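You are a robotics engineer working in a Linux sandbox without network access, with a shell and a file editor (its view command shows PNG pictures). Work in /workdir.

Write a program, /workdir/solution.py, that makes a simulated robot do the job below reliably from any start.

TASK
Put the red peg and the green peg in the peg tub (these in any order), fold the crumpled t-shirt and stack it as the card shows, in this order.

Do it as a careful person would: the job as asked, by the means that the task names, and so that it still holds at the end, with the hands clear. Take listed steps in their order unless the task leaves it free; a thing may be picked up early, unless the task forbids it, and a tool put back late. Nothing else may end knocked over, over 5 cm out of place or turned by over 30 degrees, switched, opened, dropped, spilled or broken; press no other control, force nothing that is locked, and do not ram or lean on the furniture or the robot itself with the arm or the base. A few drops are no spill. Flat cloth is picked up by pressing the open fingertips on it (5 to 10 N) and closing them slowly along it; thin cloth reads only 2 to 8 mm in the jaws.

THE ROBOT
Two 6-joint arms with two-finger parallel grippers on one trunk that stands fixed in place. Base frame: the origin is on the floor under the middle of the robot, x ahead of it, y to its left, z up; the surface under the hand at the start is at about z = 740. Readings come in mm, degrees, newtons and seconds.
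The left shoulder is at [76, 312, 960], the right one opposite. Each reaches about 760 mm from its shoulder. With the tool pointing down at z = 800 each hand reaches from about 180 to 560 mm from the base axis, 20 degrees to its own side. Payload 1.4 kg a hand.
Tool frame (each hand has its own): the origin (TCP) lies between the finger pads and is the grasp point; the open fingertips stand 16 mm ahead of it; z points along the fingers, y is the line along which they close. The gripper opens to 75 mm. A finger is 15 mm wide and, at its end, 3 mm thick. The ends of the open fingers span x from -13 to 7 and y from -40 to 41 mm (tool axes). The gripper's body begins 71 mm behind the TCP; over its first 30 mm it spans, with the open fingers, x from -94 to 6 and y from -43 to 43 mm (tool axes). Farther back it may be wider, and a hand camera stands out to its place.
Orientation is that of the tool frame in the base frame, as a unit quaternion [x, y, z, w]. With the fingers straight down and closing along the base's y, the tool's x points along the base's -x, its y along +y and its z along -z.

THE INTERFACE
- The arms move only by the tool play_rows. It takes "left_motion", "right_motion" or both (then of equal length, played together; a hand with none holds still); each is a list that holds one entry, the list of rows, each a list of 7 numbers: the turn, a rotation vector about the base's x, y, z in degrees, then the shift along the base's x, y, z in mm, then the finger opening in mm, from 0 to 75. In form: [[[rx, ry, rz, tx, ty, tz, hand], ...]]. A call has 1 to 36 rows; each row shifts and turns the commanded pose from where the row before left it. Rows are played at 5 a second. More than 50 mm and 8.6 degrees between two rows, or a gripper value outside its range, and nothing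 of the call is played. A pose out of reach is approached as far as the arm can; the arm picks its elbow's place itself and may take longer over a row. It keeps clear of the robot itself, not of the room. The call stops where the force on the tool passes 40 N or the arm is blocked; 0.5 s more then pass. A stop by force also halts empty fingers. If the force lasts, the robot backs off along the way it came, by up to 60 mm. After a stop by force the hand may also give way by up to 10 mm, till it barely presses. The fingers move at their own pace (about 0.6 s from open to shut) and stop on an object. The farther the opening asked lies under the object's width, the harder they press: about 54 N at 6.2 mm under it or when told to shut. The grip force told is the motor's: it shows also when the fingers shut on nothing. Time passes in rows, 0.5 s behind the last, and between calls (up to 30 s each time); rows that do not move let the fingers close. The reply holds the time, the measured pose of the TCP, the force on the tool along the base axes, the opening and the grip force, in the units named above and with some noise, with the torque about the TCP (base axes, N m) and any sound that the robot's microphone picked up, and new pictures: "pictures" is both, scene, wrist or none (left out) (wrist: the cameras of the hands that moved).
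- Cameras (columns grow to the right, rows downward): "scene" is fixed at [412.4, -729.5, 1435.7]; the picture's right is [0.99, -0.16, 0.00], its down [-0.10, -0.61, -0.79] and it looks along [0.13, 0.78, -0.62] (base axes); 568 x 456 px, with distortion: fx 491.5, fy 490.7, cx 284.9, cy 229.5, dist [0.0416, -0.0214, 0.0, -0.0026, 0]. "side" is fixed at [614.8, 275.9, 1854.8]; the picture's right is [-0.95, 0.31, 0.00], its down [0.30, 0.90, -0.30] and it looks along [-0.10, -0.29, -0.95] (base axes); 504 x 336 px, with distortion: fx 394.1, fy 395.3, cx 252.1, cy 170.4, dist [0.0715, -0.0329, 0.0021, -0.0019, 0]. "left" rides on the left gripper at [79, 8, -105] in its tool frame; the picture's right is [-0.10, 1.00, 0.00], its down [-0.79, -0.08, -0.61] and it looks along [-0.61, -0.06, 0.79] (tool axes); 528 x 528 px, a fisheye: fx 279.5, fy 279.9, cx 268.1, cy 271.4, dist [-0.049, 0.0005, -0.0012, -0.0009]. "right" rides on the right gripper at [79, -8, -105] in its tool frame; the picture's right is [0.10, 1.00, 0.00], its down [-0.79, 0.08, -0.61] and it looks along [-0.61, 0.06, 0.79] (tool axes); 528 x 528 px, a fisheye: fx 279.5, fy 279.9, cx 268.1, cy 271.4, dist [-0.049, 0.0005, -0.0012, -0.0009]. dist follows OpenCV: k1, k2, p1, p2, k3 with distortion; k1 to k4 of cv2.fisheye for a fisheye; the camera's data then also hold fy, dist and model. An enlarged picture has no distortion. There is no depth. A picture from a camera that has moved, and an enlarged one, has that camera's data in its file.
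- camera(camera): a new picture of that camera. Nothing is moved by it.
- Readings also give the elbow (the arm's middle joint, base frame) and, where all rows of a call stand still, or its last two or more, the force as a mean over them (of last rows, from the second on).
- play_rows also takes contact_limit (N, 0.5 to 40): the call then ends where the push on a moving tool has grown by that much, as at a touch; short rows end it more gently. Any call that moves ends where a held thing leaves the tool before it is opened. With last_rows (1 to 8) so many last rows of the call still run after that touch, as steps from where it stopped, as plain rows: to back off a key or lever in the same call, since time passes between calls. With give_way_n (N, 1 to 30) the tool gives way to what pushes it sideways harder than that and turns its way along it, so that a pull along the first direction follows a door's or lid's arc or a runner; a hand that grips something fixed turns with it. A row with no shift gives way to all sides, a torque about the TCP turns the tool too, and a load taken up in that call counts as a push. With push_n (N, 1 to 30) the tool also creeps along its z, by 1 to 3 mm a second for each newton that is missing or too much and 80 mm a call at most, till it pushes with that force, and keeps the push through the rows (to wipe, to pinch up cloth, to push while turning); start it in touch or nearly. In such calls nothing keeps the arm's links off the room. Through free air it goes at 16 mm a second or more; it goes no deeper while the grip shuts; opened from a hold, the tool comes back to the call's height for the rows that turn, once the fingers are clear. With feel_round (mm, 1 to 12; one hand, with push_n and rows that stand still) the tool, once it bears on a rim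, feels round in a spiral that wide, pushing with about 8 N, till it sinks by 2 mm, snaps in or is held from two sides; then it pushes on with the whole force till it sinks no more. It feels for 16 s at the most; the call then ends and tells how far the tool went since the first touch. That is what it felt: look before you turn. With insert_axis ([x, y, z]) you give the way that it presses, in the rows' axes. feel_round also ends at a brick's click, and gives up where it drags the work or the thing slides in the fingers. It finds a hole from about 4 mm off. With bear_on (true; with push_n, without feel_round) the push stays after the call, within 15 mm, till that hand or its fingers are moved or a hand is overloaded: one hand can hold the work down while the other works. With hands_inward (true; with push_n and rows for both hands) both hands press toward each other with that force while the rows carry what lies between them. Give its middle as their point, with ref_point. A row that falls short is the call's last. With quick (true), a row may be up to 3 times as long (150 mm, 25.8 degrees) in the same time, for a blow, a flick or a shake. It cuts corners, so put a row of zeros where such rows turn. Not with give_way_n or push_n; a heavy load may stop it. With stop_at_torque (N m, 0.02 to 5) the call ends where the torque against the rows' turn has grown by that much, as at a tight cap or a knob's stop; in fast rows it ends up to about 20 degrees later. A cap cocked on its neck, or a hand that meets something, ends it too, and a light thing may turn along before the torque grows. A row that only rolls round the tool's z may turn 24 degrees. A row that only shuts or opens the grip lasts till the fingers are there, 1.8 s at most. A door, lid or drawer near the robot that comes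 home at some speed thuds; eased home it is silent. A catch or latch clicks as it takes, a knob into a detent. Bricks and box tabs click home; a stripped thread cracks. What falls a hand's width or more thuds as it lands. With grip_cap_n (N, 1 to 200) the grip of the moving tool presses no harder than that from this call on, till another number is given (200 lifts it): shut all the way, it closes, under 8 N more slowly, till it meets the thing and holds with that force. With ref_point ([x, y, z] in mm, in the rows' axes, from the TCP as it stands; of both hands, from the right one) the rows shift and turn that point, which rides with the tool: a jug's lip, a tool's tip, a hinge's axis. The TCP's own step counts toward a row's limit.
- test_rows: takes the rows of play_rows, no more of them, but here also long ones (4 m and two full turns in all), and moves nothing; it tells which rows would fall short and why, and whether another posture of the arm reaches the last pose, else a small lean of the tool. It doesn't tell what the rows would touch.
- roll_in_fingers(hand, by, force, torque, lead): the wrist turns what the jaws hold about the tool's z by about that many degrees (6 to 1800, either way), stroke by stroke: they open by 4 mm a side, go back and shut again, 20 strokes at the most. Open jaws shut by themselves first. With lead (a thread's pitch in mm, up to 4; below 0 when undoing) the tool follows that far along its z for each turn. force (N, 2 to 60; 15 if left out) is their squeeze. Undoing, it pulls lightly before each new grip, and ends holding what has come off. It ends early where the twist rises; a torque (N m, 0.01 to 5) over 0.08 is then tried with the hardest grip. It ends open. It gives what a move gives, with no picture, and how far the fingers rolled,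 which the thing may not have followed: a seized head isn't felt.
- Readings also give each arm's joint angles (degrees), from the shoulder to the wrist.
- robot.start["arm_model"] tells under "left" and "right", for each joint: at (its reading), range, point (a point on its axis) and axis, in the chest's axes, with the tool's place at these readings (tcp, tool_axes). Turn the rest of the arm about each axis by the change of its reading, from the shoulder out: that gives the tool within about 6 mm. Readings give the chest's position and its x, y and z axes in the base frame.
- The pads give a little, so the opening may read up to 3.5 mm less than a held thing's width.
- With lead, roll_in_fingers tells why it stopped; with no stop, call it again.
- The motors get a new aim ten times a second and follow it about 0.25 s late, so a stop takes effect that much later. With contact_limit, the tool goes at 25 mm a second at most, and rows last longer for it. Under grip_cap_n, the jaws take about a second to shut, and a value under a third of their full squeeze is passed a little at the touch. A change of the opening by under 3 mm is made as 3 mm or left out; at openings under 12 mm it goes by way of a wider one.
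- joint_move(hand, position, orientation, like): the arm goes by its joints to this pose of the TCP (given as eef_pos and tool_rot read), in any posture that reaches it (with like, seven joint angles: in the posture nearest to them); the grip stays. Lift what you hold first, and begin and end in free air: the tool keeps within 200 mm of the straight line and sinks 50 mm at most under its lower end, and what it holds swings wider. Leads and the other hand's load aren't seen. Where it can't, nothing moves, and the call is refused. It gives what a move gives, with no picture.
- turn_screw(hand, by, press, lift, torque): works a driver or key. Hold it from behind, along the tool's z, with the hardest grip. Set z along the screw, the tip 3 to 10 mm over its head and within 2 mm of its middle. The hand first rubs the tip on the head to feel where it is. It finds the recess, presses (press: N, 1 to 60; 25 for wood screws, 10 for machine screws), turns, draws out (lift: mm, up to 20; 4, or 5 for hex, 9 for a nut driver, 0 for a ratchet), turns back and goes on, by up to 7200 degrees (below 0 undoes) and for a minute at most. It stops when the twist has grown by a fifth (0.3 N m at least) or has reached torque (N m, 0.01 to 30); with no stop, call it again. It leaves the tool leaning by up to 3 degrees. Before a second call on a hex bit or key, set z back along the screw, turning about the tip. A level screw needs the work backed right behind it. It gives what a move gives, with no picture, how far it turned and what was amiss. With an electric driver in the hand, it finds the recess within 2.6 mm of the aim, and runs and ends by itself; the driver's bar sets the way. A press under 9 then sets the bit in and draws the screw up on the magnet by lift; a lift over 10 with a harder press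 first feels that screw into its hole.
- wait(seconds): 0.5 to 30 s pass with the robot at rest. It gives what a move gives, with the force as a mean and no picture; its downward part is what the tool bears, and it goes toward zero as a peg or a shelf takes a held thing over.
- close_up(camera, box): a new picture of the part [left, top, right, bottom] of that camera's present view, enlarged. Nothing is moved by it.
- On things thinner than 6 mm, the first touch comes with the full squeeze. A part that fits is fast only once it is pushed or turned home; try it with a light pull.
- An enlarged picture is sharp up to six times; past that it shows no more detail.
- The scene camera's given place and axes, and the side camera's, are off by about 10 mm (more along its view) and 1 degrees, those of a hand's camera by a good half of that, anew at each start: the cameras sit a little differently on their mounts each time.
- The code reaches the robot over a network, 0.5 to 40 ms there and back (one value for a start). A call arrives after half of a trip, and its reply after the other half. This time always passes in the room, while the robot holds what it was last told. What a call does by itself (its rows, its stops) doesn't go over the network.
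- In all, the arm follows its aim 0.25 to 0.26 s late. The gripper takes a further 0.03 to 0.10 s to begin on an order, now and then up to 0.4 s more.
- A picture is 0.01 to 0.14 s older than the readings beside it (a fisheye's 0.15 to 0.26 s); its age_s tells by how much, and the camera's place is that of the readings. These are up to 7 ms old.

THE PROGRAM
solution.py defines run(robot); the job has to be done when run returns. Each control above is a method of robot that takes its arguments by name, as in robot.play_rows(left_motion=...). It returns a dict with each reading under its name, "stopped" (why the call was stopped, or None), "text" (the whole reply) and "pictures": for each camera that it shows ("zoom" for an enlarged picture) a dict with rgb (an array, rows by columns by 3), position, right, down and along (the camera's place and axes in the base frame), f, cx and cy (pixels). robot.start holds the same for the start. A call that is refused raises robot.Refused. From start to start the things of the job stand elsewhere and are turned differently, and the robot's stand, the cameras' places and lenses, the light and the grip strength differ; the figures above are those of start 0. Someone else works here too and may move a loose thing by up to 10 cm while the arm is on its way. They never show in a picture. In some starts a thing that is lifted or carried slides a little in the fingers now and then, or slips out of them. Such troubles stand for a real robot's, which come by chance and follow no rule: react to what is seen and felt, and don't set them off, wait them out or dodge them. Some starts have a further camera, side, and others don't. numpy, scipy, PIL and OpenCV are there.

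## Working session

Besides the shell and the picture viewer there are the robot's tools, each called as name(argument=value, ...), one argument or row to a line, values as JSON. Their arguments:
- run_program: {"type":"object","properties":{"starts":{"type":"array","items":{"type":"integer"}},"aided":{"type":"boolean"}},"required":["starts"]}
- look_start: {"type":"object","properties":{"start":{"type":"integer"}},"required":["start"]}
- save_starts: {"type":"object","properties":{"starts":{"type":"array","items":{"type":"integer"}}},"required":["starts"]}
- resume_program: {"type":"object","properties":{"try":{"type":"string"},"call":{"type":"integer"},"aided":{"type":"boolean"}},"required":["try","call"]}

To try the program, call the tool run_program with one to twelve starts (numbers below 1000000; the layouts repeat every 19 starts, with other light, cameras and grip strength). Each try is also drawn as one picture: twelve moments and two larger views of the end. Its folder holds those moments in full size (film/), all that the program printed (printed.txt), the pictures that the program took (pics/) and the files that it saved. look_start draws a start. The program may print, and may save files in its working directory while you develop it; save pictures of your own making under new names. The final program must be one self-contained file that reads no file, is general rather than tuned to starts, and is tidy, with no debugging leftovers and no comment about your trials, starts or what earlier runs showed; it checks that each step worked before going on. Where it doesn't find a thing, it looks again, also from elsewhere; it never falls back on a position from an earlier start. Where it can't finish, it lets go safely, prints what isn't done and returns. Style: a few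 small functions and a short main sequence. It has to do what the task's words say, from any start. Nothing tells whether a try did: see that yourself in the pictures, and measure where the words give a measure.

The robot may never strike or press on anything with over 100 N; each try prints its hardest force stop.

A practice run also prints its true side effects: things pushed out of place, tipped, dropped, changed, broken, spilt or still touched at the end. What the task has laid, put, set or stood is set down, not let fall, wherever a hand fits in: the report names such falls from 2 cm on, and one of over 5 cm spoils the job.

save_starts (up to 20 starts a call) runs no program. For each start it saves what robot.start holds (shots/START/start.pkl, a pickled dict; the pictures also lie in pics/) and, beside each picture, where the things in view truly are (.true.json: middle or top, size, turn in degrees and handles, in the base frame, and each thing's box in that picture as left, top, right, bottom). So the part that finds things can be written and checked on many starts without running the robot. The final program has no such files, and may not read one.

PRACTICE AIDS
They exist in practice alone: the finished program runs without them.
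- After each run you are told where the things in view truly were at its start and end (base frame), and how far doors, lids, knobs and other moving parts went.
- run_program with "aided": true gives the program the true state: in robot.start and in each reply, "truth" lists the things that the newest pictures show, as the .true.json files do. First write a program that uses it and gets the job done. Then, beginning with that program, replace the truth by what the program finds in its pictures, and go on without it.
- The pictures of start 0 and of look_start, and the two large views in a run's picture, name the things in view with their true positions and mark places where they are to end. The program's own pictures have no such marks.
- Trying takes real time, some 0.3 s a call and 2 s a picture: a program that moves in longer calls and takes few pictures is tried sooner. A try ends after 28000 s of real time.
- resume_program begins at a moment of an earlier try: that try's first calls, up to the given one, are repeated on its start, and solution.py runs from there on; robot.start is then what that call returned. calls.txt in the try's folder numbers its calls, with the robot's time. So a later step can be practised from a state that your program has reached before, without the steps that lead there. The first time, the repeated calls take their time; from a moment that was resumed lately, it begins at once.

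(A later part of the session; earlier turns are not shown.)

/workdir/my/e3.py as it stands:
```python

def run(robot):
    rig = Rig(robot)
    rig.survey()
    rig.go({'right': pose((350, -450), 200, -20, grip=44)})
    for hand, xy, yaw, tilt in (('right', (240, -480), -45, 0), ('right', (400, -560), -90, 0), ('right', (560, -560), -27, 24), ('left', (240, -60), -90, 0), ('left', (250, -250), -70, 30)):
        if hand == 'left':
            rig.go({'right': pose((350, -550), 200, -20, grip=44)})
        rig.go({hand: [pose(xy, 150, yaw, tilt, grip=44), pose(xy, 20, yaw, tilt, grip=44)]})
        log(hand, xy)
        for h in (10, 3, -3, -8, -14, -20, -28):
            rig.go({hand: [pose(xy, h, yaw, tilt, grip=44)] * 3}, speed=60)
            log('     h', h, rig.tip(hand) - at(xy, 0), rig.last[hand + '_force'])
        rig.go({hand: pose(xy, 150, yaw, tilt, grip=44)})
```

```bash
cd /workdir; cat my/rig.py; cat my/shirt.py
```

```text
# ---------------------------------------------------------------- the two arms

def pose(xy, height, yaw, tilt=0.0, lean=0.0, grip=0.0):
    """A waypoint: the place of the fingertips, the turn of the tool and the opening."""
    return np.array([xy[0], xy[1], TABLE + height, yaw, tilt, lean, grip], float)


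def other(hand):
    return 'left' if hand == 'right' else 'right'


def motion(rows, first=0):
    """As many rows as one call takes."""
    return {hand + '_motion': [np.array(r[first:first + 36]).tolist()] for hand, r in rows.items()}


class Rig:
    """Moves the fingertips along waypoints and takes pictures whose pose is known."""

    def __init__(self, robot):
        self.robot, self.last = robot, robot.start
        self.errors = {hand: np.zeros(12) for hand in BASE}
        self.sent, self.aim, self.hidden, self.table = {}, {}, {}, None
        for hand in BASE:
            self.settle(hand, OPEN)

    def settle(self, hand, grip):
        """Takes the place where the hand is as its aim."""
        self.sent[hand] = self.read(hand)
        pos, rot = bent(hand, *self.sent[hand], self.errors[hand])
        yaw, tilt, lean = Rot.from_matrix(rot @ tool(0)).as_euler('ZYX', degrees=True)
        self.aim[hand] = np.r_[pos + rot @ TIP, bearing(hand, pos) + wrap(yaw - bearing(hand, pos)), -tilt, lean, grip]

    def read(self, hand):
        return np.array(self.last[hand + '_eef_pos']), Rot.from_quat(self.last[hand + '_tool_rot']).as_matrix()

    def tip(self, hand):
        pos, rot = bent(hand, *self.read(hand), self.errors[hand])
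        return pos + rot @ TIP

    def width(self, hand):
        return self.last[hand + '_grip_width']

    def order(self, hand, waypoint):
        """The pose that the motors must read to bring the fingertips to a waypoint."""
        tip, rot = bent(hand, waypoint[:3], tool(*waypoint[3:6]), -self.errors[hand])
        rot = within_reach(hand, tip, rot)
        return tip - rot @ TIP, rot

    def step(self, hand, pos, rot):
        return np.r_[Rot.from_matrix(rot @ self.sent[hand][1].T).as_rotvec(degrees=True), pos - self.sent[hand][0]]

    def rows(self, goals, speed, quick):
        """Rows that take the hands from their aims to the goals together."""
        limits = np.array([min(speed / 5, 120 if quick else 44), 25 if quick else 8.3])
        gaps = [goals[hand] - self.aim[hand] for hand in goals]
        count = int(np.ceil(max(1, *(length(gap[:3]) / limits[0] for gap in gaps), *(length(gap[3:6]) / limits[1] for gap in gaps))))
        rows = {hand: [] for hand in goals}
        for share in np.arange(1, count + 1) / count:
            waypoints = {hand: self.aim[hand] + share * gap for hand, gap in zip(goals, gaps)}
            orders = {hand: self.order(hand, waypoint) for hand, waypoint in waypoints.items()}
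            parts = int(np.ceil(max(1, *(length(self.step(hand, *order)[:3]) / limits[1] for hand, order in orders.items()))))
            for left in range(parts, 0, -1):
                for hand, order in orders.items():
                    step = np.round(self.step(hand, *order) / left, 1)
                    self.sent[hand] = self.sent[hand][0] + step[3:], turn(step[:3]) @ self.sent[hand][1]
                    rows[hand].append([*step, waypoints[hand][6]])
        self.aim.update({hand: goal.copy() for hand, goal in goals.items()})
        return rows

    def play(self, rows, **options):
        """Plays rows in as many calls as they need; tells whether all were played."""
        for first in range(0, len(next(iter(rows.values()))), 36):
            self.last = self.robot.play_rows(**motion(rows, first), **options)
            report(self, rows, first)  # dev
            short = bool(self.last['stopped']) or 'out of reach' in self.last['text']
            if short:
                for hand in rows:
                    self.settle(hand, rows[hand][first:first + 36][-1][6])
                return False
        return True

    def plan(self, paths, speed, quick):
        """Rows that take each hand through its waypoints, leg by leg together."""
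        paths = {hand: np.atleast_2d(path) for hand, path in paths.items()}
        legs = [self.rows({hand: path[min(i, len(path) - 1)] for hand, path in paths.items()}, pace, quick)
                for i, pace in enumerate(np.broadcast_to(speed, max(map(len, paths.values()))))]
        return {hand: [row for leg in legs for row in leg[hand]] for hand in paths}

    def go(self, paths, speed=240.0, **options):
        return self.play(self.plan(paths, speed, options.get('quick')), **options)

    def can(self, paths):
        """Whether the arms would get through their waypoints, clear of each other."""
        kept = dict(self.sent), dict(self.aim)
        rows = self.plan(paths, 600, True)
        self.sent, self.aim = kept
        text = self.robot.test_rows(**motion(rows))['text']
        log('can', text[:170])  # dev
        return 'fall short' not in text

    def grip(self, hands, opening):
        """Opens or shuts the fingers where they are."""
        for _ in range(2):
            if self.go({hand: np.r_[self.aim[hand][:6], opening] for hand in hands}):
                return

    def let_go(self, hands, opening, height=None, rise=110):
        """Opens the fingers, after sinking straight down to a height if one is given, and lifts the hands clear."""
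        if height is not None:
            self.go({hand: np.r_[self.aim[hand][:2], TABLE + height, self.aim[hand][3:]] for hand in hands}, 160)
        self.go({hand: [np.r_[self.aim[hand][:6] + (0, 0, up, 0, 0, 0), opening] for up in (1.2, 2.4, 3.6, rise)] for hand in hands}, [6.5, 6.5, 6.5, 220])

    def shot(self, hand):
        return hand, self.read(hand), self.robot.camera(camera=hand)['pictures'][hand]

    def look(self, hand):
        self.last = self.robot.wait(seconds=0.5)
        return locate(self.shot(hand), self.hidden[hand] & (self.width(hand) > 60), self.errors[hand], self.table)

    def dash(self, paths):
        """A quick move of empty hands through free air."""
        return self.go(paths, 450, quick=True)

    def draw_in(self):
        """Draws both hands in toward their shoulders before they swing to the front, clear of anything beside the table."""
        self.go({hand: [pose(BASE[hand][:2] + 190 * way(angle), 260, angle, 30, grip=OPEN) for angle in (bearing(hand, self.aim[hand]), 0)] for hand in BASE})

    def tour(self):
        """Shots of the table from many poses of both hands."""
        shots = []
        for poses in SURVEY:
            self.go({hand: np.r_[p, OPEN] for hand, p in zip(BASE, poses)})
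            shots += [self.shot(hand) for hand in BASE]
        return shots

    def survey(self):
        """Views of the whole table; the first time it learns the errors of both arms from them."""
        shots = self.tour()
        if self.table is not None:
            return [locate(shot, self.hidden[shot[0]], self.errors[shot[0]], self.table) for shot in shots]
        masks = {hand: finger_mask([View(shot[2]) for shot in shots if shot[0] == hand]) for hand in BASE}
        self.hidden = {hand: ndimage.binary_dilation(mask, iterations=3) for hand, mask in masks.items()}
        self.errors, views = calibrate(shots, self.hidden, {hand: finger_tips(mask) for hand, mask in masks.items()})
        self.table = chart(views)
        return views

    def overview(self, hand):
        """A view from high above, with the other hand out of the way."""
        self.dash({other(hand): PARK[other(hand)], hand: OVERVIEW[hand]})
        return self.look(hand)


SURVEY = [((300, 260, 980, -10, 0, 0), (330, -150, 980, 20, 0, 0)),
          ((430, 230, 920, 10, 0, 0), (430, -330, 920, -20, 0, 0)),
          ((480, 130, 940, -30, 12, 0), (440, -420, 950, -70, 0, 0)),
          ((350, 130, 930, -80, 0, 0), (480, -200, 930, 50, 8, 0)),
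          ((335, 110, 1110, -140, -17, 18), (400, -400, 960, 60, 0, 0)),
          ((260, 300, 980, -30, 0, 0), (300, -215, 1090, 140, -20, -13))]
OVERVIEW = {'left': np.r_[SURVEY[-2][0], OPEN], 'right': np.r_[SURVEY[-1][1], OPEN]}
PARK = {'left': pose((235, 295), 220, -10, grip=OPEN), 'right': pose((280, -450), 220, -10, grip=OPEN)}


# ---------------------------------------------------------------- seeing the shirt

WORK = Grid((100, -800), (800, 400), 2.0)
HALF = np.array([(158, 0), (164, 256), (205, 250), (235, 340), (139, 397), (53, 438), (0, 420)])
WHOLE = np.r_[HALF, HALF[-2::-1] * (-1, 1)]
YOKELESS_HALF = np.array([(152, 0), (160, 210), (245, 265), (240, 295), (150, 300), (0, 312)])
SHAPES = {'flat': (WHOLE, -90), 'diagonal': (WHOLE, -38), 'mirrored': (WHOLE, 38), 'yokeless': (np.r_[YOKELESS_HALF, YOKELESS_HALF[::-1] * (-1, 1)], 180)}
FAR_SLEEVE = ((150, 235), (300, 235), (300, 460), (125, 460))
CLEAR_OF_HOLD = WORK.points()[..., 0] > 325


class Flat:
    """Where the shirt lies if it is flat. Its own axes: u from its middle to the left of the way it faces, v from its hem."""

    def __init__(self, x):
        self.x, self.facing = x, wrap(x[2])
        self.axes = np.array([way(x[2] + 90), way(x[2])])
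        self.hem = x[:2] - 215 * self.axes[1]

    def place(self, uv):
        return self.hem + np.asarray(uv) @ self.axes

    def own(self, xy):
        return (xy - self.hem) @ self.axes.T


class Shirt:
    """The loose shirt as a view shows it."""

    def __init__(self, view, blocks, height=3):
        rgb, seen = view.above(WORK, height)
        masks = colours(rgb)
        for block in blocks:
            seen &= ~ndimage.binary_dilation(block.cover(view, WORK), iterations=6)
        parts, count = ndimage.label(ndimage.binary_opening(ndimage.binary_closing(masks['cloth'] & seen, iterations=2)))
        self.mask = ndimage.binary_fill_holes(parts == np.argmax([0, *ndimage.sum(masks['yellow'], parts, range(1, count + 1))])) & (count > 0)
        self.evidence = np.where(self.mask, 1, np.where(seen & ~masks['dark'], -1, -0.3))
        self.places = WORK.xy(np.argwhere(self.mask))
        self.area = len(self.places) * WORK.cell ** 2
        self.shows_print = (self.mask & masks['teal']).sum() * WORK.cell ** 2 > 100

    def around(self, place):
        return self.places[length(self.places - place) < 40]

    def edge(self, place):
        """A place on the outline, and the way from there into the cloth."""
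        return place, unit(self.around(place).mean(0) - place)

    def bluntness(self, place):
        """The share of a place's surroundings that is cloth."""
        return len(self.around(place)) * WORK.cell ** 2 / (np.pi * 40 ** 2)

    def tips(self, toward):
        """The corners of the outline, those farthest in a direction and the sharp ones first."""
        return sorted(hull(self.places), key=lambda place: 200 * self.bluntness(place) - place @ toward)

    def fit(self, outline, guess, region):
        """The share of the cloth in a region that doesn't match an outline, and where near a guess that matches best."""
        evidence = self.evidence * region
        flat = Flat(climb(lambda x: evidence[WORK.fill(Flat(x).place(outline))].sum(), guess, (15, 15, 8)))
        return (WORK.fill(flat.place(outline)) != self.mask)[region].sum() / max(1, (self.mask & region).sum()), flat

    def recognise(self):
        """The name of the shape that it lies in (None if it is none of the known ones), how ill it fits, and where."""
        found = [(0.115, None, None)]
        for shape, (outline, facing) in SHAPES.items():
            misfit, flat = self.fit(outline, np.r_[320, self.places[:, 1].mean(), facing], CLEAR_OF_HOLD)
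            if shape == 'flat':
                misfit, flat = self.fit(outline, flat.x, CLEAR_OF_HOLD & ~WORK.fill(flat.place(FAR_SLEEVE)))
            if self.area > 83000 and flat.x[0] > 240 and abs(wrap(flat.facing - facing)) < 22:
                found.append((misfit, shape, flat))
        misfit, shape, flat = min(found, key=lambda fit: fit[0])
        log('fit', shape, flat and flat.x, '%.3f' % misfit, self.shows_print, self.area)  # dev
        return shape, misfit, flat

    def hem_corner(self, flat, side):
        """The outline's corner at the hem, on the side of high (1) or low (-1) u."""
        gaps = length(self.places - flat.place((158 * side, 0)))
        near = self.places[gaps < gaps.min() + 70]
        return near[(flat.own(near) @ (side, -1)).argmax()]

    def sides(self, flat, vs, axis=1):
        """The lowest and the highest u of the outline at each of these v, or with axis 0 the other way round."""
        own = flat.own(self.places)
        return np.array([np.percentile(band, (0, 100)) if len(band := own[abs(own[:, axis] - v) < 4, 1 - axis]) else (0, 0) for v in vs])
```

```bash
cd /workdir; cat my/kin.py; cat my/see.py
```

```text
import itertools

import cv2
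import numpy as np
from scipy import ndimage, optimize, stats
from scipy.spatial.transform import Rotation as Rot

TABLE = 740.0
BASE = {'left': np.array([60.0, 300.0, 960.0]), 'right': np.array([60.0, -300.0, 960.0])}
UP = np.array([0.0, 0.0, 1.0])
OPEN = 75.0
EASY_STRETCH = 502.0
TIP = np.array([0.0, 0.0, 16.0])
HAND_CORNERS = np.array([[79, 0, -121], [-94, 43, -100], [-94, -43, -100], [6, 43, -100], [6, -43, -100]])
HAND_SKIN = np.array([[x, side * y, z] for xs, y, z in (((-13, 7), 26, 0), ((-41, 7), 33, -30), ((-69, 7), 40, -60), ((-94, 6), 43, -87), ((97,), 25, -115))
                      for x in xs for side in (-1, 1)])


# ---------------------------------------------------------------- geometry of the arms

def unit(v):
    return v / np.maximum(np.linalg.norm(v, axis=-1, keepdims=True), 1e-9)


def length(v):
    return np.linalg.norm(v, axis=-1)


def heading(v):
    return np.degrees(np.arctan2(v[1], v[0]))


def way(angle):
    return np.array([np.cos(np.radians(angle)), np.sin(np.radians(angle))])


def wrap(angle):
    return (angle + 180) % 360 - 180


def at(xy, height):
    return np.array([xy[0], xy[1], TABLE + height])


def turn(vector):
    """The matrix of a rotation vector in degrees."""
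    return cv2.Rodrigues(np.radians(vector))[0]


def tool(yaw, tilt=0.0, lean=0.0):
    """Tool axes: fingers down, tipped by tilt toward the heading yaw, closing across that heading."""
    return turn(yaw * UP) @ turn([0, -tilt, 0]) @ turn([lean, 0, 0]) @ np.diag([-1.0, 1.0, -1.0])


def bearing(hand, pos):
    return heading(np.asarray(pos)[:2] - BASE[hand][:2])


def posture(hand, tip, rot):
    """The arm's angles for a pose of the fingertips (swing, shoulder, bend, pitch, lean, roll) and its stretch."""
    x, z = rot[:, 0], rot[:, 2]
    wrist = tip - 182.3 * z - 44.0 * x - BASE[hand]
    swing = np.arctan2(wrist[1], wrist[0])
    out, side = np.array([np.cos(swing), np.sin(swing), 0]), np.array([-np.sin(swing), np.cos(swing), 0])
    pitch = np.arctan2(z @ out, -z[2])
    ahead = np.cos(pitch) * out + np.sin(pitch) * UP
    far, high = wrist @ out - 20 - 74 * np.sin(pitch), wrist[2] + 74 * np.cos(pitch)
    span = np.hypot(far, high)
    bend = np.arccos(max(-1, min(1, (span ** 2 - 264 ** 2 - 252.2 ** 2) / (2 * 264 * 252.2))))
    shoulder = np.arctan2(far, high) - np.arctan2(252.2 * np.sin(bend), 264 + 252.2 * np.cos(bend))
    return *np.degrees([swing, shoulder, bend, pitch, np.arcsin(z @ side), np.arctan2(-rot[:, 1] @ ahead, -x @ ahead)]), span


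def slack(hand, tip, rot, stretch=514):
    """How far a pose of the fingertips lies inside the arm's limits (degrees; 2 mm count as one)."""
    swing, shoulder, bend, pitch, lean, roll, span = posture(hand, tip, rot)
    parts = tip + HAND_CORNERS @ rot.T
    return min(110 - abs(swing), shoulder + 60, 115 - shoulder, 143 - bend, 87 - abs(166.2 - pitch - shoulder - bend),
               75 - abs(lean), 116 - abs(roll), (stretch - span) / 2, np.max([parts[:, 0] - 176, abs(parts[:, 1]) - 450, parts[:, 2] - 925], 0).min() / 2)


def within_reach(hand, tip, rot):
    """The tool axes, rolled back and pitched no more than the arm needs to bring the fingertips to tip."""
    axis = np.r_[way(bearing(hand, tip) - 90), 0]

    def pitched(pitch):
        axes = turn(pitch * axis) @ rot
        roll = posture(hand, tip, axes)[5]
        return axes @ turn((roll - np.clip(roll, -112, 112)) * UP)

    room = lambda pitch: min(2, slack(hand, tip, pitched(pitch), EASY_STRETCH))
    if room(0) >= 2:
        return pitched(0)
    best = max(sorted(range(-60, 131, 10), key=abs), key=room)
    for step in np.sign(best) * np.array([5, 2.5, 1.2, 0.6]):
        best -= step * (room(best - step) >= 2)
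    return pitched(best)


def bent(hand, pos, rot, errors):
    """The true pose of the tool, from the pose read and its errors (turn and shift, in the arm's own plane)."""
    plane = turn(bearing(hand, pos) * UP)
    return pos + plane @ errors[3:6], turn(plane @ errors[:3]) @ rot


def crowding(tip, rot, blocks):
    """How deep the hand would stand in the things on the table."""
    parts = tip + HAND_SKIN @ rot.T
    return sum(np.minimum(8 - block.distance(parts[:, :2]), TABLE + block.size[2] + 8 - parts[:, 2]).max().clip(0) for block in blocks)


def stance(hand, tip, along, strict, blocks=(), steepest=40, leans=(0, -8, 8, -16, 16), tilt=0):
    """The cost and the turn (yaw, tilt, lean) of the easiest way to bring the fingertips to tip, closing across the heading along."""
    ahead, best = bearing(hand, tip), (np.inf, None)
    turns = itertools.product(ahead + np.arange(-110, 111, 10), range(-20, steepest + 1, 5), leans)
    for cost, *turned in sorted((strict * wrap(2 * (y - along)) ** 2 / 240 + abs(y - ahead) / 20 + abs(t - tilt) / 2 + abs(l), y, t, l) for y, t, l in turns):
        if cost < min(best[0], 110) and slack(hand, tip - 8 * UP, tool(*turned)) >= 3:
            best = min(best, (cost + 2 * crowding(tip, tool(*turned), blocks), turned))
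    return best


# ---------------------------------------------------------------- cameras

class View:
    """A picture and the pose of its camera."""

    def __init__(self, picture, hidden=None):
        self.rgb, self.place = picture['rgb'], np.array(picture['position'], float)
        self.axes = np.array([picture[k] for k in ('right', 'down', 'along')], float)
        self.focal = np.array([picture['f'], picture.get('fy', picture['f'])])
        self.centre = np.array([picture['cx'], picture['cy']])
        self.dist = np.array(picture.get('dist', np.zeros(4)))
        self.fisheye = picture.get('model') == 'fisheye'
        self.hidden = np.zeros(self.rgb.shape[:2], bool) if hidden is None else hidden

    def pixels(self, points):
        d = (points - self.place) @ self.axes.T
        r = np.hypot(d[..., 0], d[..., 1]) + 1e-9
        angle = np.arctan2(r, d[..., 2])
        t = angle if self.fisheye else np.tan(np.minimum(angle, 1.0))
        t = t * (1 + t * t * (self.dist[0] + t * t * self.dist[1]))
        return np.where((angle < (1.04 if self.fisheye else 0.85))[..., None], d[..., :2] * (t / r)[..., None] * self.focal + self.centre, -99)

    def rays(self, pixels):
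        """Directions of pixels in the camera's own axes."""
        p = (pixels - self.centre) / self.focal
        t = r = np.linalg.norm(p, axis=-1, keepdims=True)
        for _ in range(6):
            t = r / (1 + t * t * (self.dist[0] + t * t * self.dist[1]))
        angle = t if self.fisheye else np.arctan(t)
        return np.concatenate([unit(p) * np.sin(angle), np.cos(angle)], -1)

    def toward(self, xy):
        """The direction of a place on the table, in the camera's own axes."""
        return unit(at(xy, 0) - self.place) @ self.axes.T

    def above(self, grid, height=0.0):
        """The picture as seen from straight above, on a level plane, and where it shows that plane."""
        uv = self.pixels(grid.points(height)).astype(np.float32)
        return cv2.remap(self.rgb, uv, None, cv2.INTER_LINEAR), cv2.remap(np.uint8(~self.hidden), uv, None, cv2.INTER_NEAREST) > 0


class Grid:
    """Cells on the table: rows run along x, columns along y."""

    def __init__(self, low, high, cell):
        self.low, self.cell = np.array(low, float), cell
        self.shape = tuple(np.ceil((np.array(high) - self.low) / cell).astype(int))

    def xy(self, cells):
        return self.low + np.asarray(cells) * self.cell

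    def cells(self, xy):
        return (np.asarray(xy)[..., :2] - self.low) / self.cell

    def points(self, height=0.0):
        return np.dstack([self.xy(np.moveaxis(np.indices(self.shape), 0, -1)), np.full(self.shape, TABLE + height)])

    def fill(self, polygon):
        return cv2.fillPoly(np.zeros(self.shape, np.uint8), [np.int32(16 * self.cells(polygon)[:, ::-1])], 1, shift=4) > 0


def colours(rgb):
    """Masks of the colours that matter."""
    hue, sat, val = np.moveaxis(cv2.cvtColor(cv2.GaussianBlur(rgb, (0, 0), 0.7).astype(np.float32) / 255, cv2.COLOR_RGB2HSV), -1, 0)
    masks = {name: ((hue - low) % 360 < high - low) & (sat > pure) & (val > 0.1) for name, (low, high, pure) in HUES.items()}
    return {**masks, 'cloth': masks['yellow'] | masks['red'] | masks['teal'], 'grey': (sat < 0.3) | (val < 0.15), 'dark': (sat < 0.3) & (val < 0.4)}


def finger_mask(views):
    """The pixels of a hand's camera that show its own gripper: dark and colourless in every view."""
    rgb = np.array([cv2.GaussianBlur(v.rgb, (0, 0), 0.8) for v in views], float)
    chroma = np.sort(rgb.max(-1) - rgb.min(-1), axis=0)[-2:].mean(0)
    parts, _ = ndimage.label(ndimage.binary_opening(chroma < 0.4 * np.median(chroma[120:220, 150:380])))
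    return (parts > 0) & np.isin(parts, parts[344, 150:390])


def finger_tips(mask):
    """The pixels of the two fingertips."""
    tips = []
    for left in (150, 290):
        parts, _ = ndimage.label(mask[200:345, left:left + 100])
        part = np.argwhere(parts == np.bincount(parts[-1][parts[-1] > 0]).argmax())
        tips.append(part[part[:, 0] <= part[:, 0].min() + 2].mean(0)[::-1] + [left, 199])
    return np.array(tips)


def grain(view):
    """The table's grain as seen from above, and the places where a whole patch of it shows."""
    rgb, seen = view.above(MAP)
    near = length(MAP.points() - view.place) < 2.2 * (view.place[2] - TABLE)
    wood = np.float32(ndimage.minimum_filter(seen & near & (ndimage.uniform_filter(np.float32(colours(rgb)['wood']), 3) > 0.5), 7))
    grey = np.log(rgb[..., :2].sum(-1, dtype=np.float32) + 20)
    fine, broad = (cv2.GaussianBlur(grey * wood, (0, 0), s) / (cv2.GaussianBlur(wood, (0, 0), s) + 1e-6) for s in (0.9, 5))
    return (fine - broad) * wood, ndimage.uniform_filter(wood, 2 * PATCH + 1) > 0.85


def shifts(one, other, reach, most):
    """Patches of grain that two views share: their cells in each, and how sure each direction is."""
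    found, edge = [], PATCH + reach
    shared = np.argwhere((one[1] & other[1])[edge:-edge:18, edge:-edge:18]) * 18 + edge
    for r, c in shared[::1 + len(shared) // most]:
        patch = one[0][r - PATCH:r + PATCH + 1, c - PATCH:c + PATCH + 1]
        score = cv2.matchTemplate(other[0][r - edge:r + edge + 1, c - edge:c + edge + 1], patch, cv2.TM_CCOEFF_NORMED)
        i, j = np.unravel_index(score.argmax(), score.shape)
        if score[i, j] > 0.6 and 0 < i < 2 * reach and 0 < j < 2 * reach:
            s = score[i - 1:i + 2, j - 1:j + 2]
            twist = (s[0, 2] + s[2, 0] - s[0, 0] - s[2, 2]) / 4
            sharp = np.array([[2 * s[1, 1] - s[0, 1] - s[2, 1], twist], [twist, 2 * s[1, 1] - s[1, 0] - s[1, 2]]]) + 0.002 * np.eye(2)
            if np.linalg.det(sharp) > 0:
                step = np.linalg.solve(sharp, [s[2, 1] - s[0, 1], s[1, 2] - s[1, 0]]).clip(-2, 2) / 2
                found.append(((r, c), (r + i - reach + step[0], c + j - reach + step[1]), np.linalg.cholesky(sharp / np.trace(sharp))))
    return found


def mounted(hand, pose, picture, errors):
    """The true place and axes of a hand's camera; errors: of the joints, then of the camera's mount."""
    pos, rot = bent(hand, *pose, errors)
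    axes = np.array([picture[k] for k in ('right', 'down', 'along')]) @ pose[1]
    return (pos + rot @ (pose[1].T @ (picture['position'] - pose[0]) + errors[9:12]),
            axes @ (rot @ turn(errors[6:9])).T)


def soft(gaps, scale):
    """Residuals that grow ever more slowly beyond the scale, so that false matches do little harm."""
    size = length(gaps)[:, None] + 1e-9
    return (gaps / size * scale * np.sqrt(np.log1p((size / scale) ** 2))).ravel()


def calibrate(shots, hidden, tips):
    """The errors of both arms that make all shots (hand, pose, picture) agree on the table's grain, and the views."""
    hands = [shot[0] for shot in shots]
    views = [View(picture, hidden[hand]) for hand, _, picture in shots]
    spread = np.r_[ERROR_SPREAD, ERROR_SPREAD, np.tile(PLAY_SPREAD, len(shots))]

    def errors(x):
        return dict(zip(BASE, (x * spread)[:24].reshape(2, 12)))

    def cameras(x):
        play = np.pad((x * spread)[24:].reshape(-1, 6), ((0, 0), (0, 6)))
        return map(np.array, zip(*[mounted(*shot, errors(x)[shot[0]] + p) for shot, p in zip(shots, play)]))

    def misses(x, which, rays, weights, scale):
        places, axes = cameras(x)
        d = np.einsum('npi,npij->npj', rays, axes[which])
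        far = (TABLE - places[which][..., 2]) / d[..., 2]
        hits = (places[which] + d * far[..., None])[..., :2]
        out = [x, soft(np.einsum('ni,nij->nj', hits[:, 0] - hits[:, 1], weights) * (300 / far.mean(1))[:, None], scale)]
        for hand in BASE:
            k = hands.index(hand)
            place, seen = mounted(*shots[k], np.r_[np.zeros(6), errors(x)[hand][6:]])
            pos, rot = shots[k][1]
            out.append(500 * (unit(pos + FINGERTIPS @ rot.T - place) @ seen.T - views[k].rays(tips[hand])).ravel())
        return np.concatenate(out)

    x = np.zeros(len(spread))
    for reach, scales in ((22, (10, 3)), (10, (3,)), (5, (1.5,))):
        grains = [grain(view) for view in views]
        pairs = [((i, j), [views[i].toward(MAP.xy(a)), views[j].toward(MAP.xy(b))], weight)
                 for i in range(len(views)) for j in range(i) for a, b, weight in shifts(grains[i], grains[j], reach, 50)]
        for scale in scales:
            x = optimize.least_squares(misses, x, args=(*map(np.array, zip(*pairs)), scale), max_nfev=5).x
        for view, place, axes in zip(views, *cameras(x)):
            view.place, view.axes = place, axes
        log('calib', len(pairs), round(np.median(np.abs(misses(x, *map(np.array, zip(*pairs)), 100)[len(x):])), 2))  # dev
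    return errors(x), views


def chart(views):
    """The grain of the whole table, put together from several views."""
    grains = [grain(view) for view in views]
    weights = np.array([(fine != 0) / length(MAP.points() - view.place) ** 4 for view, (fine, _) in zip(views, grains)])
    whole = (weights * [fine for fine, _ in grains]).sum(0) / (weights.sum(0) + 1e-20)
    return np.float32(whole), ndimage.uniform_filter(np.float32(whole != 0), 2 * PATCH + 1) > 0.85


def locate(shot, hidden, errors, table):
    """The view of a shot, with the play of the joints taken out by matching it to the table's grain."""
    pose = lambda x: mounted(*shot, errors + np.r_[x * PLAY_SPREAD, np.zeros(6)])

    def misses(x, rays, places, weights, scale):
        place, axes = pose(x)
        d = rays @ axes
        return np.r_[x, soft(np.einsum('ni,nij->nj', (place + d * (TABLE - place[2]) / d[:, 2:])[:, :2] - places, weights), scale)]

    view, x = View(shot[2], hidden), np.zeros(6)
    view.place, view.axes = pose(x)
    for reach, scales in ((24, (15, 5)), (7, (4, 1.5))):
        found = [(view.toward(MAP.xy(a)), MAP.xy(b), weight) for a, b, weight in shifts(grain(view), table, reach, 90)]
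        for scale in scales if len(found) >= 8 else ():
            x = optimize.least_squares(misses, x, args=(*map(np.array, zip(*found)), scale), max_nfev=6).x
        view.place, view.axes = pose(x)
        log('locate', len(found), np.round(x * PLAY_SPREAD, 1), found and round(np.median(np.abs(misses(x, *map(np.array, zip(*found)), 100)[6:])), 2))  # dev
    return view


MAP = Grid((60, -800), (860, 700), 2.0)
PATCH = 16
FINGERTIPS = np.array([[3.0, -39.5, 16.0], [3.0, 39.5, 16.0]])
ERROR_SPREAD = np.array([2, 2, 2, 2, 2, 3, 0.6, 0.6, 0.6, 5, 5, 5])
PLAY_SPREAD = np.array([0.4, 0.5, 0.8, 2, 2, 2])
HUES = {'red': (-15, 15, 0.45), 'wood': (15, 35, 0.25), 'yellow': (35, 70, 0.42), 'green': (80, 165, 0.25), 'teal': (170, 206, 0.25), 'blue': (206, 240, 0.4)}
```

```bash
cd /workdir; cat my/things.py my/pegs.py my/dev.py my/m2.py my/x0.py my/x3.py my/x4.py my/mk.sh my/mkx.sh my/lg.sh
```

```text
# ---------------------------------------------------------------- pegs, tub and pile

class Block:
    """A box that stands on the table; its size is length, width, height and how much smaller its foot is than its top."""

    def __init__(self, centre, facing, size):
        self.centre, self.facing, self.size = np.array(centre, float), facing, np.array(size, float)
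        self.axes = np.array([way(facing), way(facing + 90)])

    def corners(self):
        return np.array([at(self.centre + (self.size[:2] - less) * (i, j) @ self.axes, height)
                         for i in (-0.5, 0.5) for j in (-0.5, 0.5) for height, less in ((0, self.size[3]), (self.size[2], 0))])

    def distance(self, xy):
        """How far places lie outside its foot."""
        return (np.abs((xy - self.centre) @ self.axes.T) - self.size[:2] / 2).max(-1)

    def cover(self, view, grid):
        """The cells of the table that it hides from a view."""
        d = self.corners() - view.place
        return grid.fill(hull((view.place + d * (TABLE - view.place[2]) / np.minimum(d[:, 2:], -1))[:, :2]))


def hull(points):
    return cv2.convexHull(np.float32(points))[:, 0].astype(float)


def climb(score, guess, steps):
    """The arguments near a guess at which a score is highest."""
    simplex = guess + np.vstack([np.zeros(len(steps)), np.diag(steps)])
    return optimize.minimize(lambda x: -score(x), guess, method='Nelder-Mead', options={'initial_simplex': simplex, 'xatol': 0.4, 'fatol': np.inf}).x


def evidence(view, grid, colour, height=0.0):
    """For each cell: 1 where it shows the colour, -1 where it shows another, 0 where the view doesn't tell."""
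    rgb, seen = view.above(grid, height)
    masks = colours(rgb)
    return seen * np.where(masks[colour], 1, ~masks['grey'] * -1)


def agreed(views, colour, height):
    """The cells of a level plane that show a colour in most of the views that look down on them."""
    return sum(evidence(view, MAP, colour, height) * ((view.place[2] - TABLE) / length(MAP.points() - view.place)) ** 4 for view in views) > 0.02


def blobs(mask, least):
    """The connected parts of a mask on the map that have at least that area, as places."""
    parts, count = ndimage.label(mask)
    return [MAP.xy(np.argwhere(parts == k)) for k in np.flatnonzero(np.bincount(parts[mask], minlength=1) * MAP.cell ** 2 >= least)]


def fit_block(views, colour, guess):
    """The block near a guess whose outline best matches a colour in the views."""
    grid = Grid(guess.centre - guess.size[0] - 40, guess.centre + guess.size[0] + 40, max(1.0, guess.size[0] / 100))
    views = sorted(views, key=lambda view: -np.abs(evidence(view, grid, colour))[guess.cover(view, grid)].mean() * unit(view.place - at(guess.centre, 0))[2])[:3]
    maps = [evidence(view, grid, colour) for view in views]
    block = lambda x: Block(x[:2], x[2], guess.size)
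    return block(climb(lambda x: sum(m[block(x).cover(view, grid)].sum() for view, m in zip(views, maps)), np.r_[guess.centre, guess.facing], (8, 8, 8)))


def spread(places):
    """The heading along which places spread most, and how far they spread along and across it."""
    sizes, axes = np.linalg.eigh(np.cov(places.T))
    return heading(axes[:, 1]), *np.sqrt(12 * sizes[::-1].clip(1))


def find_peg(views, colour):
    """The peg of a colour: a slim blot that isn't part of a print on yellow cloth."""
    yellow, found = agreed(views, 'yellow', 8), []
    for places in blobs(ndimage.binary_closing(agreed(views, colour, 8), iterations=2), 250):
        facing, long, wide = spread(places)
        inside = MAP.fill(hull(places))
        doubt = abs(np.log(long / 70)) + abs(np.log(wide / 20)) / 2 + 2 * yellow[ndimage.binary_dilation(inside, iterations=5) & ~inside].mean()
        found.append((doubt, facing, *places.mean(0)))
    log('pegs', colour, np.round(found, 2).tolist())  # dev
    return fit_block(views, colour, Block(min(found)[2:], min(found)[1], PEG)) if found and min(found)[0] < 1 else None


def find_tub(views):
    """The tub: the largest blue blot."""
    places = max(blobs(agreed(views, 'blue', 25), 3000), key=len, default=None)
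    if places is not None:
        return fit_block(views, 'blue', Block(places.mean(0), spread(places)[0], TUB))


def find_pile(views):
    """The pile, facing the way of its collars: the print's sun stands between its waves and the collar."""
    suns, waves = (blobs(agreed(views, colour, PILE[2]), 1200) for colour in ('red', 'teal'))
    pairs = [(abs(length(sun.mean(0) - wave.mean(0)) - 55), sun.mean(0), wave.mean(0)) for sun in suns for wave in waves]
    doubt, sun, wave = min(pairs, key=lambda pair: pair[0], default=(99, 0, 0))
    if doubt < 20:
        return fit_block(views, 'cloth', Block(sun + 30 * unit(sun - wave), heading(sun - wave), PILE))


PEG, TUB, PILE = (72, 18, 14, 0), (128, 98, 45, 22), (212, 178, 34, 0)


# ---------------------------------------------------------------- putting the pegs away

def in_tub(views, tub, colour):
    outside = tub.distance(MAP.xy(np.argwhere(agreed(views, colour, 12))))
    return (outside < 0).sum() > max(50, 0.9 * (outside < 40).sum())


def tub_stance(hand, tub, blocks):
    return stance(hand, at(tub.centre - 10 * way(bearing(hand, tub.centre)), 28), tub.facing, 0.1, blocks, steepest=55)


def peg_stance(hand, peg, tub, blocks):
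    """The cost of taking a peg to the tub, and the turn of the tool that holds it so that it will lie level in there."""
    into_tub, turned = tub_stance(hand, tub, blocks)
    cost, turned = stance(hand, at(peg.centre, 0), peg.facing, 1, blocks + [tub], tilt=min(turned[1], 30) if turned else 0)
    return cost + min(100, into_tub), turned


def take_peg(rig, hand, peg, turned):
    """Picks a peg up; tells whether the fingers hold it."""
    rig.dash({hand: PARK[hand], other(hand): PARK[other(hand)]})
    if rig.go({hand: [pose(peg.centre, height, *turned, grip=50) for height in (110, 30, -2)]}, [240, 160, 60]):
        rig.grip([hand], 0)
    rig.go({hand: rig.aim[hand] + (0, 0, 110, 0, 0, 0, 0)}, 160)
    return 5 < rig.width(hand) < 30


def set_down(rig, hand, xy, height, turned):
    """Sets what the hand holds down at a place or, if the way there is barred, where it has got to."""
    there = rig.go({hand: [pose(xy, h, *turned) for h in (110, 70, height)]}, [200, 160, 60])
    rig.let_go([hand], min(OPEN, rig.width(hand) + 14), None if there else height)


def place_in_tub(rig, hand, tub, offset, blocks):
    """Lowers the peg into the tub, after a look whether the tub still stands there; tells whether it could."""
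    level = rig.aim[hand][4]
    for _ in range(3):
        turned = tub_stance(hand, tub, blocks)[1]
        if turned is None or not rig.go({hand: pose(tub.centre, 110, *turned)}):
            return False
        seen = find_tub([rig.look(hand)])
        log('tub', vars(tub), seen and vars(seen))  # dev
        if seen is None or length(seen.centre - tub.centre) < 30:
            break
        tub = seen
    set_down(rig, hand, tub.centre + offset * tub.axes[0], 15 + abs(turned[1] - level) / 2, turned)
    return True


def shared_spot(views):
    """The free place on the table that both hands reach best."""
    free = MAP.xy(np.argwhere(ndimage.distance_transform_edt(agreed(views, 'wood', 0)) * MAP.cell > 45))
    free = free[free[:, 0] > 300]
    return free[np.max([length(free - BASE[hand][:2]) for hand in BASE], 0).argmin()]


def move_peg(rig, views, colour, peg, tub, blocks):
    """Takes a peg to the tub or, if no hand reaches both, to where the other hand can take it."""
    takes = {hand: peg_stance(hand, peg, tub, blocks) for hand in BASE}
    hand = min(BASE, key=lambda hand: takes[hand][0])
    log('move', colour, hand, takes)  # dev
    if takes[hand][1] and take_peg(rig, hand, peg, takes[hand][1]) and not place_in_tub(rig, hand, tub, 13 if colour == 'red' else -13, blocks):
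        spot = shared_spot(views)
        set_down(rig, hand, spot, 4, stance(hand, at(spot, 0), bearing(other(hand), spot), 0.2, blocks)[1] or rig.aim[hand][3:6])


def stow_pegs(rig, views, blocks):
    """Puts both pegs in the tub; gives the tub and the colours of the pegs that aren't in it."""
    left = ['red', 'green']
    for _ in range(9):
        tub = find_tub(views)
        if tub:
            left = [colour for colour in left if not in_tub(views, tub, colour)]
        if not left:
            break
        pegs = [(colour, peg) for colour in left if (peg := find_peg(views, colour))]
        log('stow', left, tub and vars(tub), [(c, vars(p)) for c, p in pegs])  # dev
        if tub and pegs:
            move_peg(rig, views, *pegs[0], tub, blocks)
            rig.dash(PARK)
            views = [rig.overview(hand) for hand in BASE]
        else:
            views = rig.survey()
    return tub, left


# ---------------------------------------------------------------- dev helpers
import os, pickle, time
np.set_printoptions(suppress=True, linewidth=200, precision=1)
T0 = time.time()
START = int(os.getcwd().split('start')[-1].split('_')[0]) if 'start' in os.getcwd() else -1
CALLS = [0]


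def log(*a):
    with open('log.txt', 'a') as f:
        print(*a, file=f)


def report(rig, rows, first):
    r = rig.last
    odd = [l for l in r['text'].split('\n') if not l.startswith(('time_s', 'left_', 'right_', 'chest', 'left joints allow', 'right joints allow'))]
    log('  [%.1f|%.0f]' % (r['time_s'], time.time() - T0), *['%s %s e%s F%s w%.1f f%.0f' % (h[0], np.round(rig.tip(h)).astype(int), np.round(-rig.step(h, *rig.read(h))[[3, 4, 5, 0, 1, 2]] * -1).astype(int) if first + 36 >= len(rows[h]) else '-', np.round(r[h + '_force']).astype(int), rig.width(h), r[h + '_finger_force']) for h in rows], *odd)


def thing(r, name):
    return [t for t in r.get('truth', []) if t['name'] == name and 'centre' in t]


SEQ = [0]


def keep(tag, rig, **data):
    """Saves a state with the truth."""
    SEQ[0] += 1
    t = thing(rig.last, 'yellow t-shirt')
    if t:
        t = t[0]
        log('##', SEQ[0], tag, 't=%.1f' % rig.last['time_s'], 'open', t['lies_open'], 'top', t['top_z'], np.array(t['own_corners'] + [t['neck']]).astype(int).tolist())
    else:
        log('##', SEQ[0], tag, 't=%.1f' % rig.last['time_s'])
    state = {k: v for k, v in vars(rig).items() if k not in ('robot', 'last', 'table', 'hidden')}
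    data = {k: (vars(v) if isinstance(v, View) else v) for k, v in data.items()}
    pickle.dump(dict(tag=tag, truth=t, time=rig.last['time_s'], state=state, **data), open('k%02d_%s.pkl' % (SEQ[0], tag), 'wb'))
    if not os.path.exists('rig.pkl'):
        pickle.dump((rig.table, rig.hidden), open('rig.pkl', 'wb'))


def restore(robot, path):
    rig = Rig(robot)
    d = pickle.load(open(path, 'rb'))
    vars(rig).update(d['state'])
    rig.table, rig.hidden = pickle.load(open(os.path.dirname(path) + '/rig.pkl', 'rb'))
    return rig, d


def snap(rig, tag, view, blocks, **data):
    import sys
    tag = tag or {'lay_face_down': 'look', 'fold_sides': 'strip', 'trim': 'strip', 'see_packet': 'packet'}.get(sys._getframe(2).f_code.co_name, 'other')
    rig.last['truth'] = rig.robot.camera(camera='scene').get('truth', []) if AIDED[0] else []
    keep(tag, rig, view=view, blocks=[vars(b) for b in blocks], **data)


AIDED = [True]

LIMIT = [13]


def main(robot):
    rig = Rig(robot)
    rig.draw_in()
    views = rig.survey()
    pile = find_pile(views)
    tub, left = stow_pegs(rig, views, [pile])
    blocks = [pile, tub]
    done = 0
    while found := lay_face_down(rig, blocks):
        if strip := fold_sides(rig, *found, blocks):
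            done = 1 + (fold_in_half(rig, strip, found[1], blocks) and 1 + stack(rig, pile, blocks))
            break
    rig.dash(PARK)
    snap(rig, 'end', rig.overview('left'), blocks)
    rig.dash(PARK)
    rig.dash({'right': pose((pile.centre[0] + 20, min(pile.centre[1] - 230, 0)), 300, 95, 0, 0, OPEN)})
    snap(rig, 'end', rig.look('right'), blocks)
    rig.dash(PARK)
    log(rig.last.get('truth'))
    print(left, done)


def run(robot):
    try:
        main(robot)
    except Exception:
        import traceback
        log(traceback.format_exc())
        print('CRASH')


def load_look(path):
    d = pickle.load(open(path, 'rb'))
    view = View.__new__(View)
    vars(view).update(d['view'])
    blocks = [Block(b['centre'], b['facing'], b['size']) for b in d['blocks']]
    return Shirt(view, blocks), blocks


def peek(rig, tag):
    r = rig.robot.camera(camera='scene')
    t = thing(r, 'yellow t-shirt')
    from PIL import Image
    SEQ[0] += 1
    Image.fromarray(r['pictures']['scene']['rgb']).save('p%02d_%s.png' % (SEQ[0], tag))
    if t:
        t = t[0]
        c = np.array(t['own_corners'] + [t['neck']])
        log('##', tag, 't=%.1f' % rig.last['time_s'], 'top', t['top_z'], c.astype(int).tolist(), 'H-H %d S-S %d' % (length(c[0] - c[1]), length(c[2] - c[3])))


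def end_views(rig, blocks):
    pile = blocks[0]
    rig.dash(PARK)
    peek(rig, 'end')
    rig.dash({'left': pose((pile.centre[0] + 75, pile.centre[1] + 10), 300, 0, -15, 0, OPEN)})
    snap(rig, 'end', rig.look('left'), blocks)
    log(thing(rig.last, 'yellow t-shirt'))


def run(robot):
    try:
        main(robot)
    except Exception:
        import traceback
        log(traceback.format_exc())
        print('CRASH')

SOURCE = {8: 'k05', 11: 'k05', 17: 'k05', 4: 'k07', 3: 'k05', 12: 'k05', 1: 'k05'}


def main(robot):
    path = '/workdir/runs/037_start%d/%s_look.pkl' % (START, SOURCE[START])
    rig, d = restore(robot, path)
    shirt, blocks = load_look(path)
    shape, misfit, flat = shirt.recognise()
    VARIANT[0] = WHICH
    strip = fold_sides(rig, shirt, flat, blocks)
    if ALL and strip and fold_in_half(rig, strip, flat, blocks):
        pile = find_pile([see_pile(rig, blocks[0])])
        log('pile', vars(blocks[0]), pile and vars(pile))
        packet = see_packet(rig, blocks)
        log('stacked', packet and stack(rig, *packet, pile))
        log('overhang', overhang(see_pile(rig, pile), pile))
        log(thing(rig.last, 'yellow t-shirt'))


WHICH, ALL = 'tug', True


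def main(robot):
    path = '/workdir/runs/041_start12/k05_packet.pkl'
    rig, d = restore(robot, path)
    shirt, blocks = load_look(path)
    pile = Block((327.2, 88.5), 5.5, PILE)
    packet = see_packet(rig, np.array([385, -85]), blocks)
    log('stacked', packet and stack(rig, *packet, pile, blocks))
    log('overhang', overhang(see_pile(rig, pile), pile))
    log(thing(rig.last, 'yellow t-shirt'))
#!/bin/bash
cd /workdir/my; ./build.sh my/kin.py my/see.py my/rig.py my/things.py my/pegs.py my/shirt.py my/spread.py my/fold.py my/dev.py my/$1.py; python3 -m pyflakes ../solution.py 2>/dev/null
#!/bin/bash
cd /workdir/my; ./build.sh my/kin.py my/see.py my/rig.py my/things.py my/pegs.py my/shirt.py my/spread.py my/fold.py my/dev.py my/x0.py my/$1.py; python3 -m pyflakes ../solution.py 2>/dev/null; date
#!/bin/bash
grep -v -e '^pegs' -e '^locate' -e '^calib' /workdir/runs/$1/log.txt | sed -e "s/np.float64//g; s/array//g" | tr '\n' '~' | sed -e "s/'size'[^}]*}//g; s/\([0-9]\.[0-9]\)[0-9]*/\1/g; s/'centre': //g; s/'facing': //g" | tr '~' '\n' | cut -c1-${2:-230}
```

```bash
cd /workdir; sed -i "s/^AT_FOLD = .*/AT_FOLD = {'left': (54, 0, -6), 'right': (135, 24, 0)}/" my/fold.py; cat /tmp/e3.py; python3 my/mock.py "$(cat /tmp/e3.py)" | tail -30; grep -n -e SLACK -e GAP /tmp/mock_start16/log.txt | head -20; my/mkx.sh x4
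```

```text
class Fake(Shirt):
    def __init__(s,poly,blocks=None,height=0):
        s.mask=WORK.fill(poly); s.evidence=np.where(s.mask,1,-1); s.places=WORK.xy(np.argwhere(s.mask)); s.area=len(s.places)*4; s.shows_print=False
Shirt=Fake; Rig.look=lambda s,h: POLY[0]; POLY=[None]; snap=peek=lambda *a,**k:0
for px,py,pf in ((336,64,0),(283,70,5),(278,148,1),(285,207,-5),(336,216,1),(289,263,9),(295,176,-8),(335,381,3)):
    log('case',px,py,pf)
    pile=Block((px,py),pf,PILE); blocks=[pile]
    f2=Flat(np.r_[375,-75,-95])
    POLY[0]=f2.place(np.array([(97,210),(94,418),(53,428),(-53,428),(-94,418),(-97,210)]))
    see_pile(rig,pile)
    stack(rig,*see_packet(rig,np.array([385,-85]),blocks),pile,blocks); rig.dash(PARK)
126:  [166.0|1] l [590 485 934] e[0 0 0 0 0 0] F[-1  1 -1] w3.0 f0 r [599 304 934] e[0 0 0 0 0 0] F[0 0 0] w3.0 f0  SLACK right 23 [579 306 931] -4 SLACK right 24 [599 304 933] -10
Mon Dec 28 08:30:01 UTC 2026
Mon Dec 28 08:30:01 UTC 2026
```

resume_program(
  try="041_start12",
  call=148,
  aided=true,
)

```text
start 12: the program ran to its end; ended at 253 s after 27 calls; force stops 0; side effects: green peg was let fall 3 cm into its place; picture: runs/044_start12/film.png
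truly, at the start (base frame, mm): red peg middle [578.0, 63.0, 747.0], turned 88.0 degrees; peg tub top [690.0, 37.0, 744.0], turned -78.0 degrees; green peg middle [407.0, -87.0, 747.0], turned -104.0 degrees; yellow t-shirt middle [485.0, -233.0, 768.0], its own corners (two of the hem, then the upper outer ends) [[442.0, -269.0, 741.0], [435.0, -154.0, 742.0], [428.0, -157.0, 742.0], [516.0, -274.0, 741.0]], the middle of its top edge [558.0, -213.0, 745.0], 19% lying open; folded yellow t-shirt middle [330.0, 93.0, 771.0], turned -86.0 degrees; folded yellow t-shirt middle [344.0, 88.0, 750.0], turned -88.0 degrees
truly, at the end (base frame, mm): red peg middle [691.0, 43.0, 751.0], turned 148.0 degrees; peg tub top [688.0, 36.0, 744.0], turned -77.0 degrees; green peg middle [697.0, 11.0, 751.0], turned -28.0 degrees; yellow t-shirt middle [267.0, 78.0, 784.0], its own corners (two of the hem, then the upper outer ends) [[371.0, 217.0, 742.0], [365.0, -7.0, 782.0], [321.0, 68.0, 787.0], [278.0, 49.0, 797.0]], the middle of its top edge [352.0, 16.0, 798.0], 31% lying open; folded yellow t-shirt middle [330.0, 93.0, 771.0], turned -86.0 degrees; folded yellow t-shirt middle [344.0, 88.0, 750.0], turned -88.0 degrees
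```

```bash
cd /workdir; my/lg.sh 044_start12 260; ls runs/044_start12
```

```text
  [220.4|5] r [ 400 -109 1015] e[-1  1  0  0  0  0] F[6 4 5] w75.0 f0 l [235 295 962] e[0 0 2 0 0 0] F[ 2 -1  1] w74.8 f0
## 1 packet t=221.4 open 0.2 top 780.0 [[365, -270, 743], [385, -276, 744], [328, -203, 758], [414, -152, 745], [383, -266, 742]]
packet [ 383.2 -181.3  -94.3] 0.1 190 [[-100, -100, -101, -96, -91, -85, -75], [94, 96, 92, 90, 89, 91, 89]] [[115, 114, 114, 114, 113, 116], [303, 313, 311, 320, 328, 316]]
  [223.7|12] l [289  12 869] e[ 0 -2 -1  0  0  0] F[-3  2  0] w43.8 f0 r [517 -97 892] e[0 1 2 0 0 0] F[10  2  2] w44.0 f0
  [224.7|13] l [301 -84 821] e[2 2 1 0 0 0] F[-4  6 -2] w43.8 f0 r [477 -97 821] e[0 1 1 0 0 0] F[-10  -3  -1] w44.0 f0
pinch {'left': ([298.5, -85.9, 740. ,  54. ,   0. ,  -6. ,  44. ]), 'right': ([476.8, -98.7, 740. , 135. ,  24. ,   0. ,  44. ])}
  [226.0|21] l [301 -90 751] e[ 2 -3  8 -1  0  0] F[1 0 3] w43.8 f0 r [480 -96 749] e[ 3  3  7  0 -1  0] F[-1  0  4] w44.0 f0
  [228.2|43] l [305 -95 752] e[ 6 -8 11 -2 -1  0] F[0 1 2] w4.5 f57 r [478 -98 743] e[1 0 4 0 0 0] F[-3 -1  0] w0.0 f44
  [229.6|55] r [475 -98 769] e[-2  1 -6  0  1  0] F[-2 -1 -1] w40.0 f0
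pinch {'right': ([ 471.7, -103.2,  740. ,  135. ,   24. ,    0. ,   56. ])}
  [230.9|68] r [ 475 -101  748] e[2 1 6 1 0 0] F[1 0 2] w56.0 f0
  [232.6|86] r [ 468 -103  747] e[-3  0 14  0  1  0] F[-3 -1  4] w0.0 f33
  [233.9|98] r [ 466 -103  762] e[-5  0 -7  0  1  0] F[-1  1 -2] w40.0 f0
pinch {'right': ([ 466.5, -107.6,  740. ,  135. ,   24. ,    0. ,   68. ])}
  [235.2|112] r [ 469 -106  748] e[ 2  1  6  0 -1  0] F[-5 -2  2] w68.0 f0
  [237.0|131] r [ 461 -109  746] e[-5 -1 19  0  1  0] F[-4 -2  6] w3.2 f57
held [-84.3 134.7] [ 72.4 136.7]
  [239.1|158] l [294 -51 890] e[ 2  1 -2  1  0  1] F[ 5 -6  1] w4.4 f57 r [453 -55 885] e[-1 -3 -7 -1  1  0] F[ 1 -1  0] w3.2 f57
## 2 trail t=240.1 open 0.1 top 914.0 [[371, -105, 748], [420, -115, 742], [352, -74, 791], [421, -51, 847], [418, -102, 747]]
stack [ 383.2 -101.7] 162.7 96 [327.2  88.5] 5.5 95.5
  [244.1|241] l [513 188 934] e[-2  0  0  0  0  1] F[-7  2 -2] w4.2 f56 r [529  30 934] e[-2  3  0  0  0  1] F[9 6 3] w3.0 f57
## leg t=244.1 top 963.0 [[468, 195, 746], [517, 23, 767], [521, 99, 811], [534, 69, 872], [526, 51, 787]] H-H 180 S-S 69
  [247.8|306] l [228 161 803] e[ 2  1  3  0 -1  0] F[ 3 -1  1] w4.1 f57 r [246   1 802] e[ 4  2  2  0 -1  0] F[3 2 2] w2.8 f57
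## leg t=247.8 top 827.0 [[372, 218, 747], [366, -6, 783], [321, 69, 787], [280, 51, 795], [353, 19, 797]] H-H 226 S-S 45
  [249.7|334] l [227 162 909] e[ 1  2 -1  0  0  0] F[ 2  0 -1] w34.1 f0 r [241   0 907] e[ 0  1 -3  0  0  0] F[ 2  1 -1] w33.8 f0
stacked True
  [251.4|348] l [ 327   90 1015] e[0 1 0 0 0 0] F[-6  5 -5] w75.0 f0 r [ 277 -447  958] e[-4  3 -2  0  0  0] F[-3  4 -3] w74.8 f0
## 5 pile t=252.4 open 0.3 top 812.0 [[371, 217, 742], [365, -7, 782], [321, 68, 787], [278, 49, 797], [352, 16, 798]]
over [[-133.0, 99.0], [-116.0, 112.0]]
overhang 24.0
[{'name': 'yellow t-shirt', [267.0, 78.0, 784.0], 'corners': [[199.0, 190.0, 779.0], [171.0, 7.0, 763.0], [377.0, -5.0, 779.0], [377.0, 218.0, 752.0]], 'top_z': 812.0, 'own_corners': [[371.0, 217.0, 742.0], [365.0, -7.0, 782.0], [321.0, 68.0, 787.0], [278.0, 4
calls.txt
film
film.png
k01_packet.pkl
k02_trail.pkl
k05_pile.pkl
log.txt
p03_leg.png
p04_leg.png
pics
printed.txt
rig.pkl
solution.py
```

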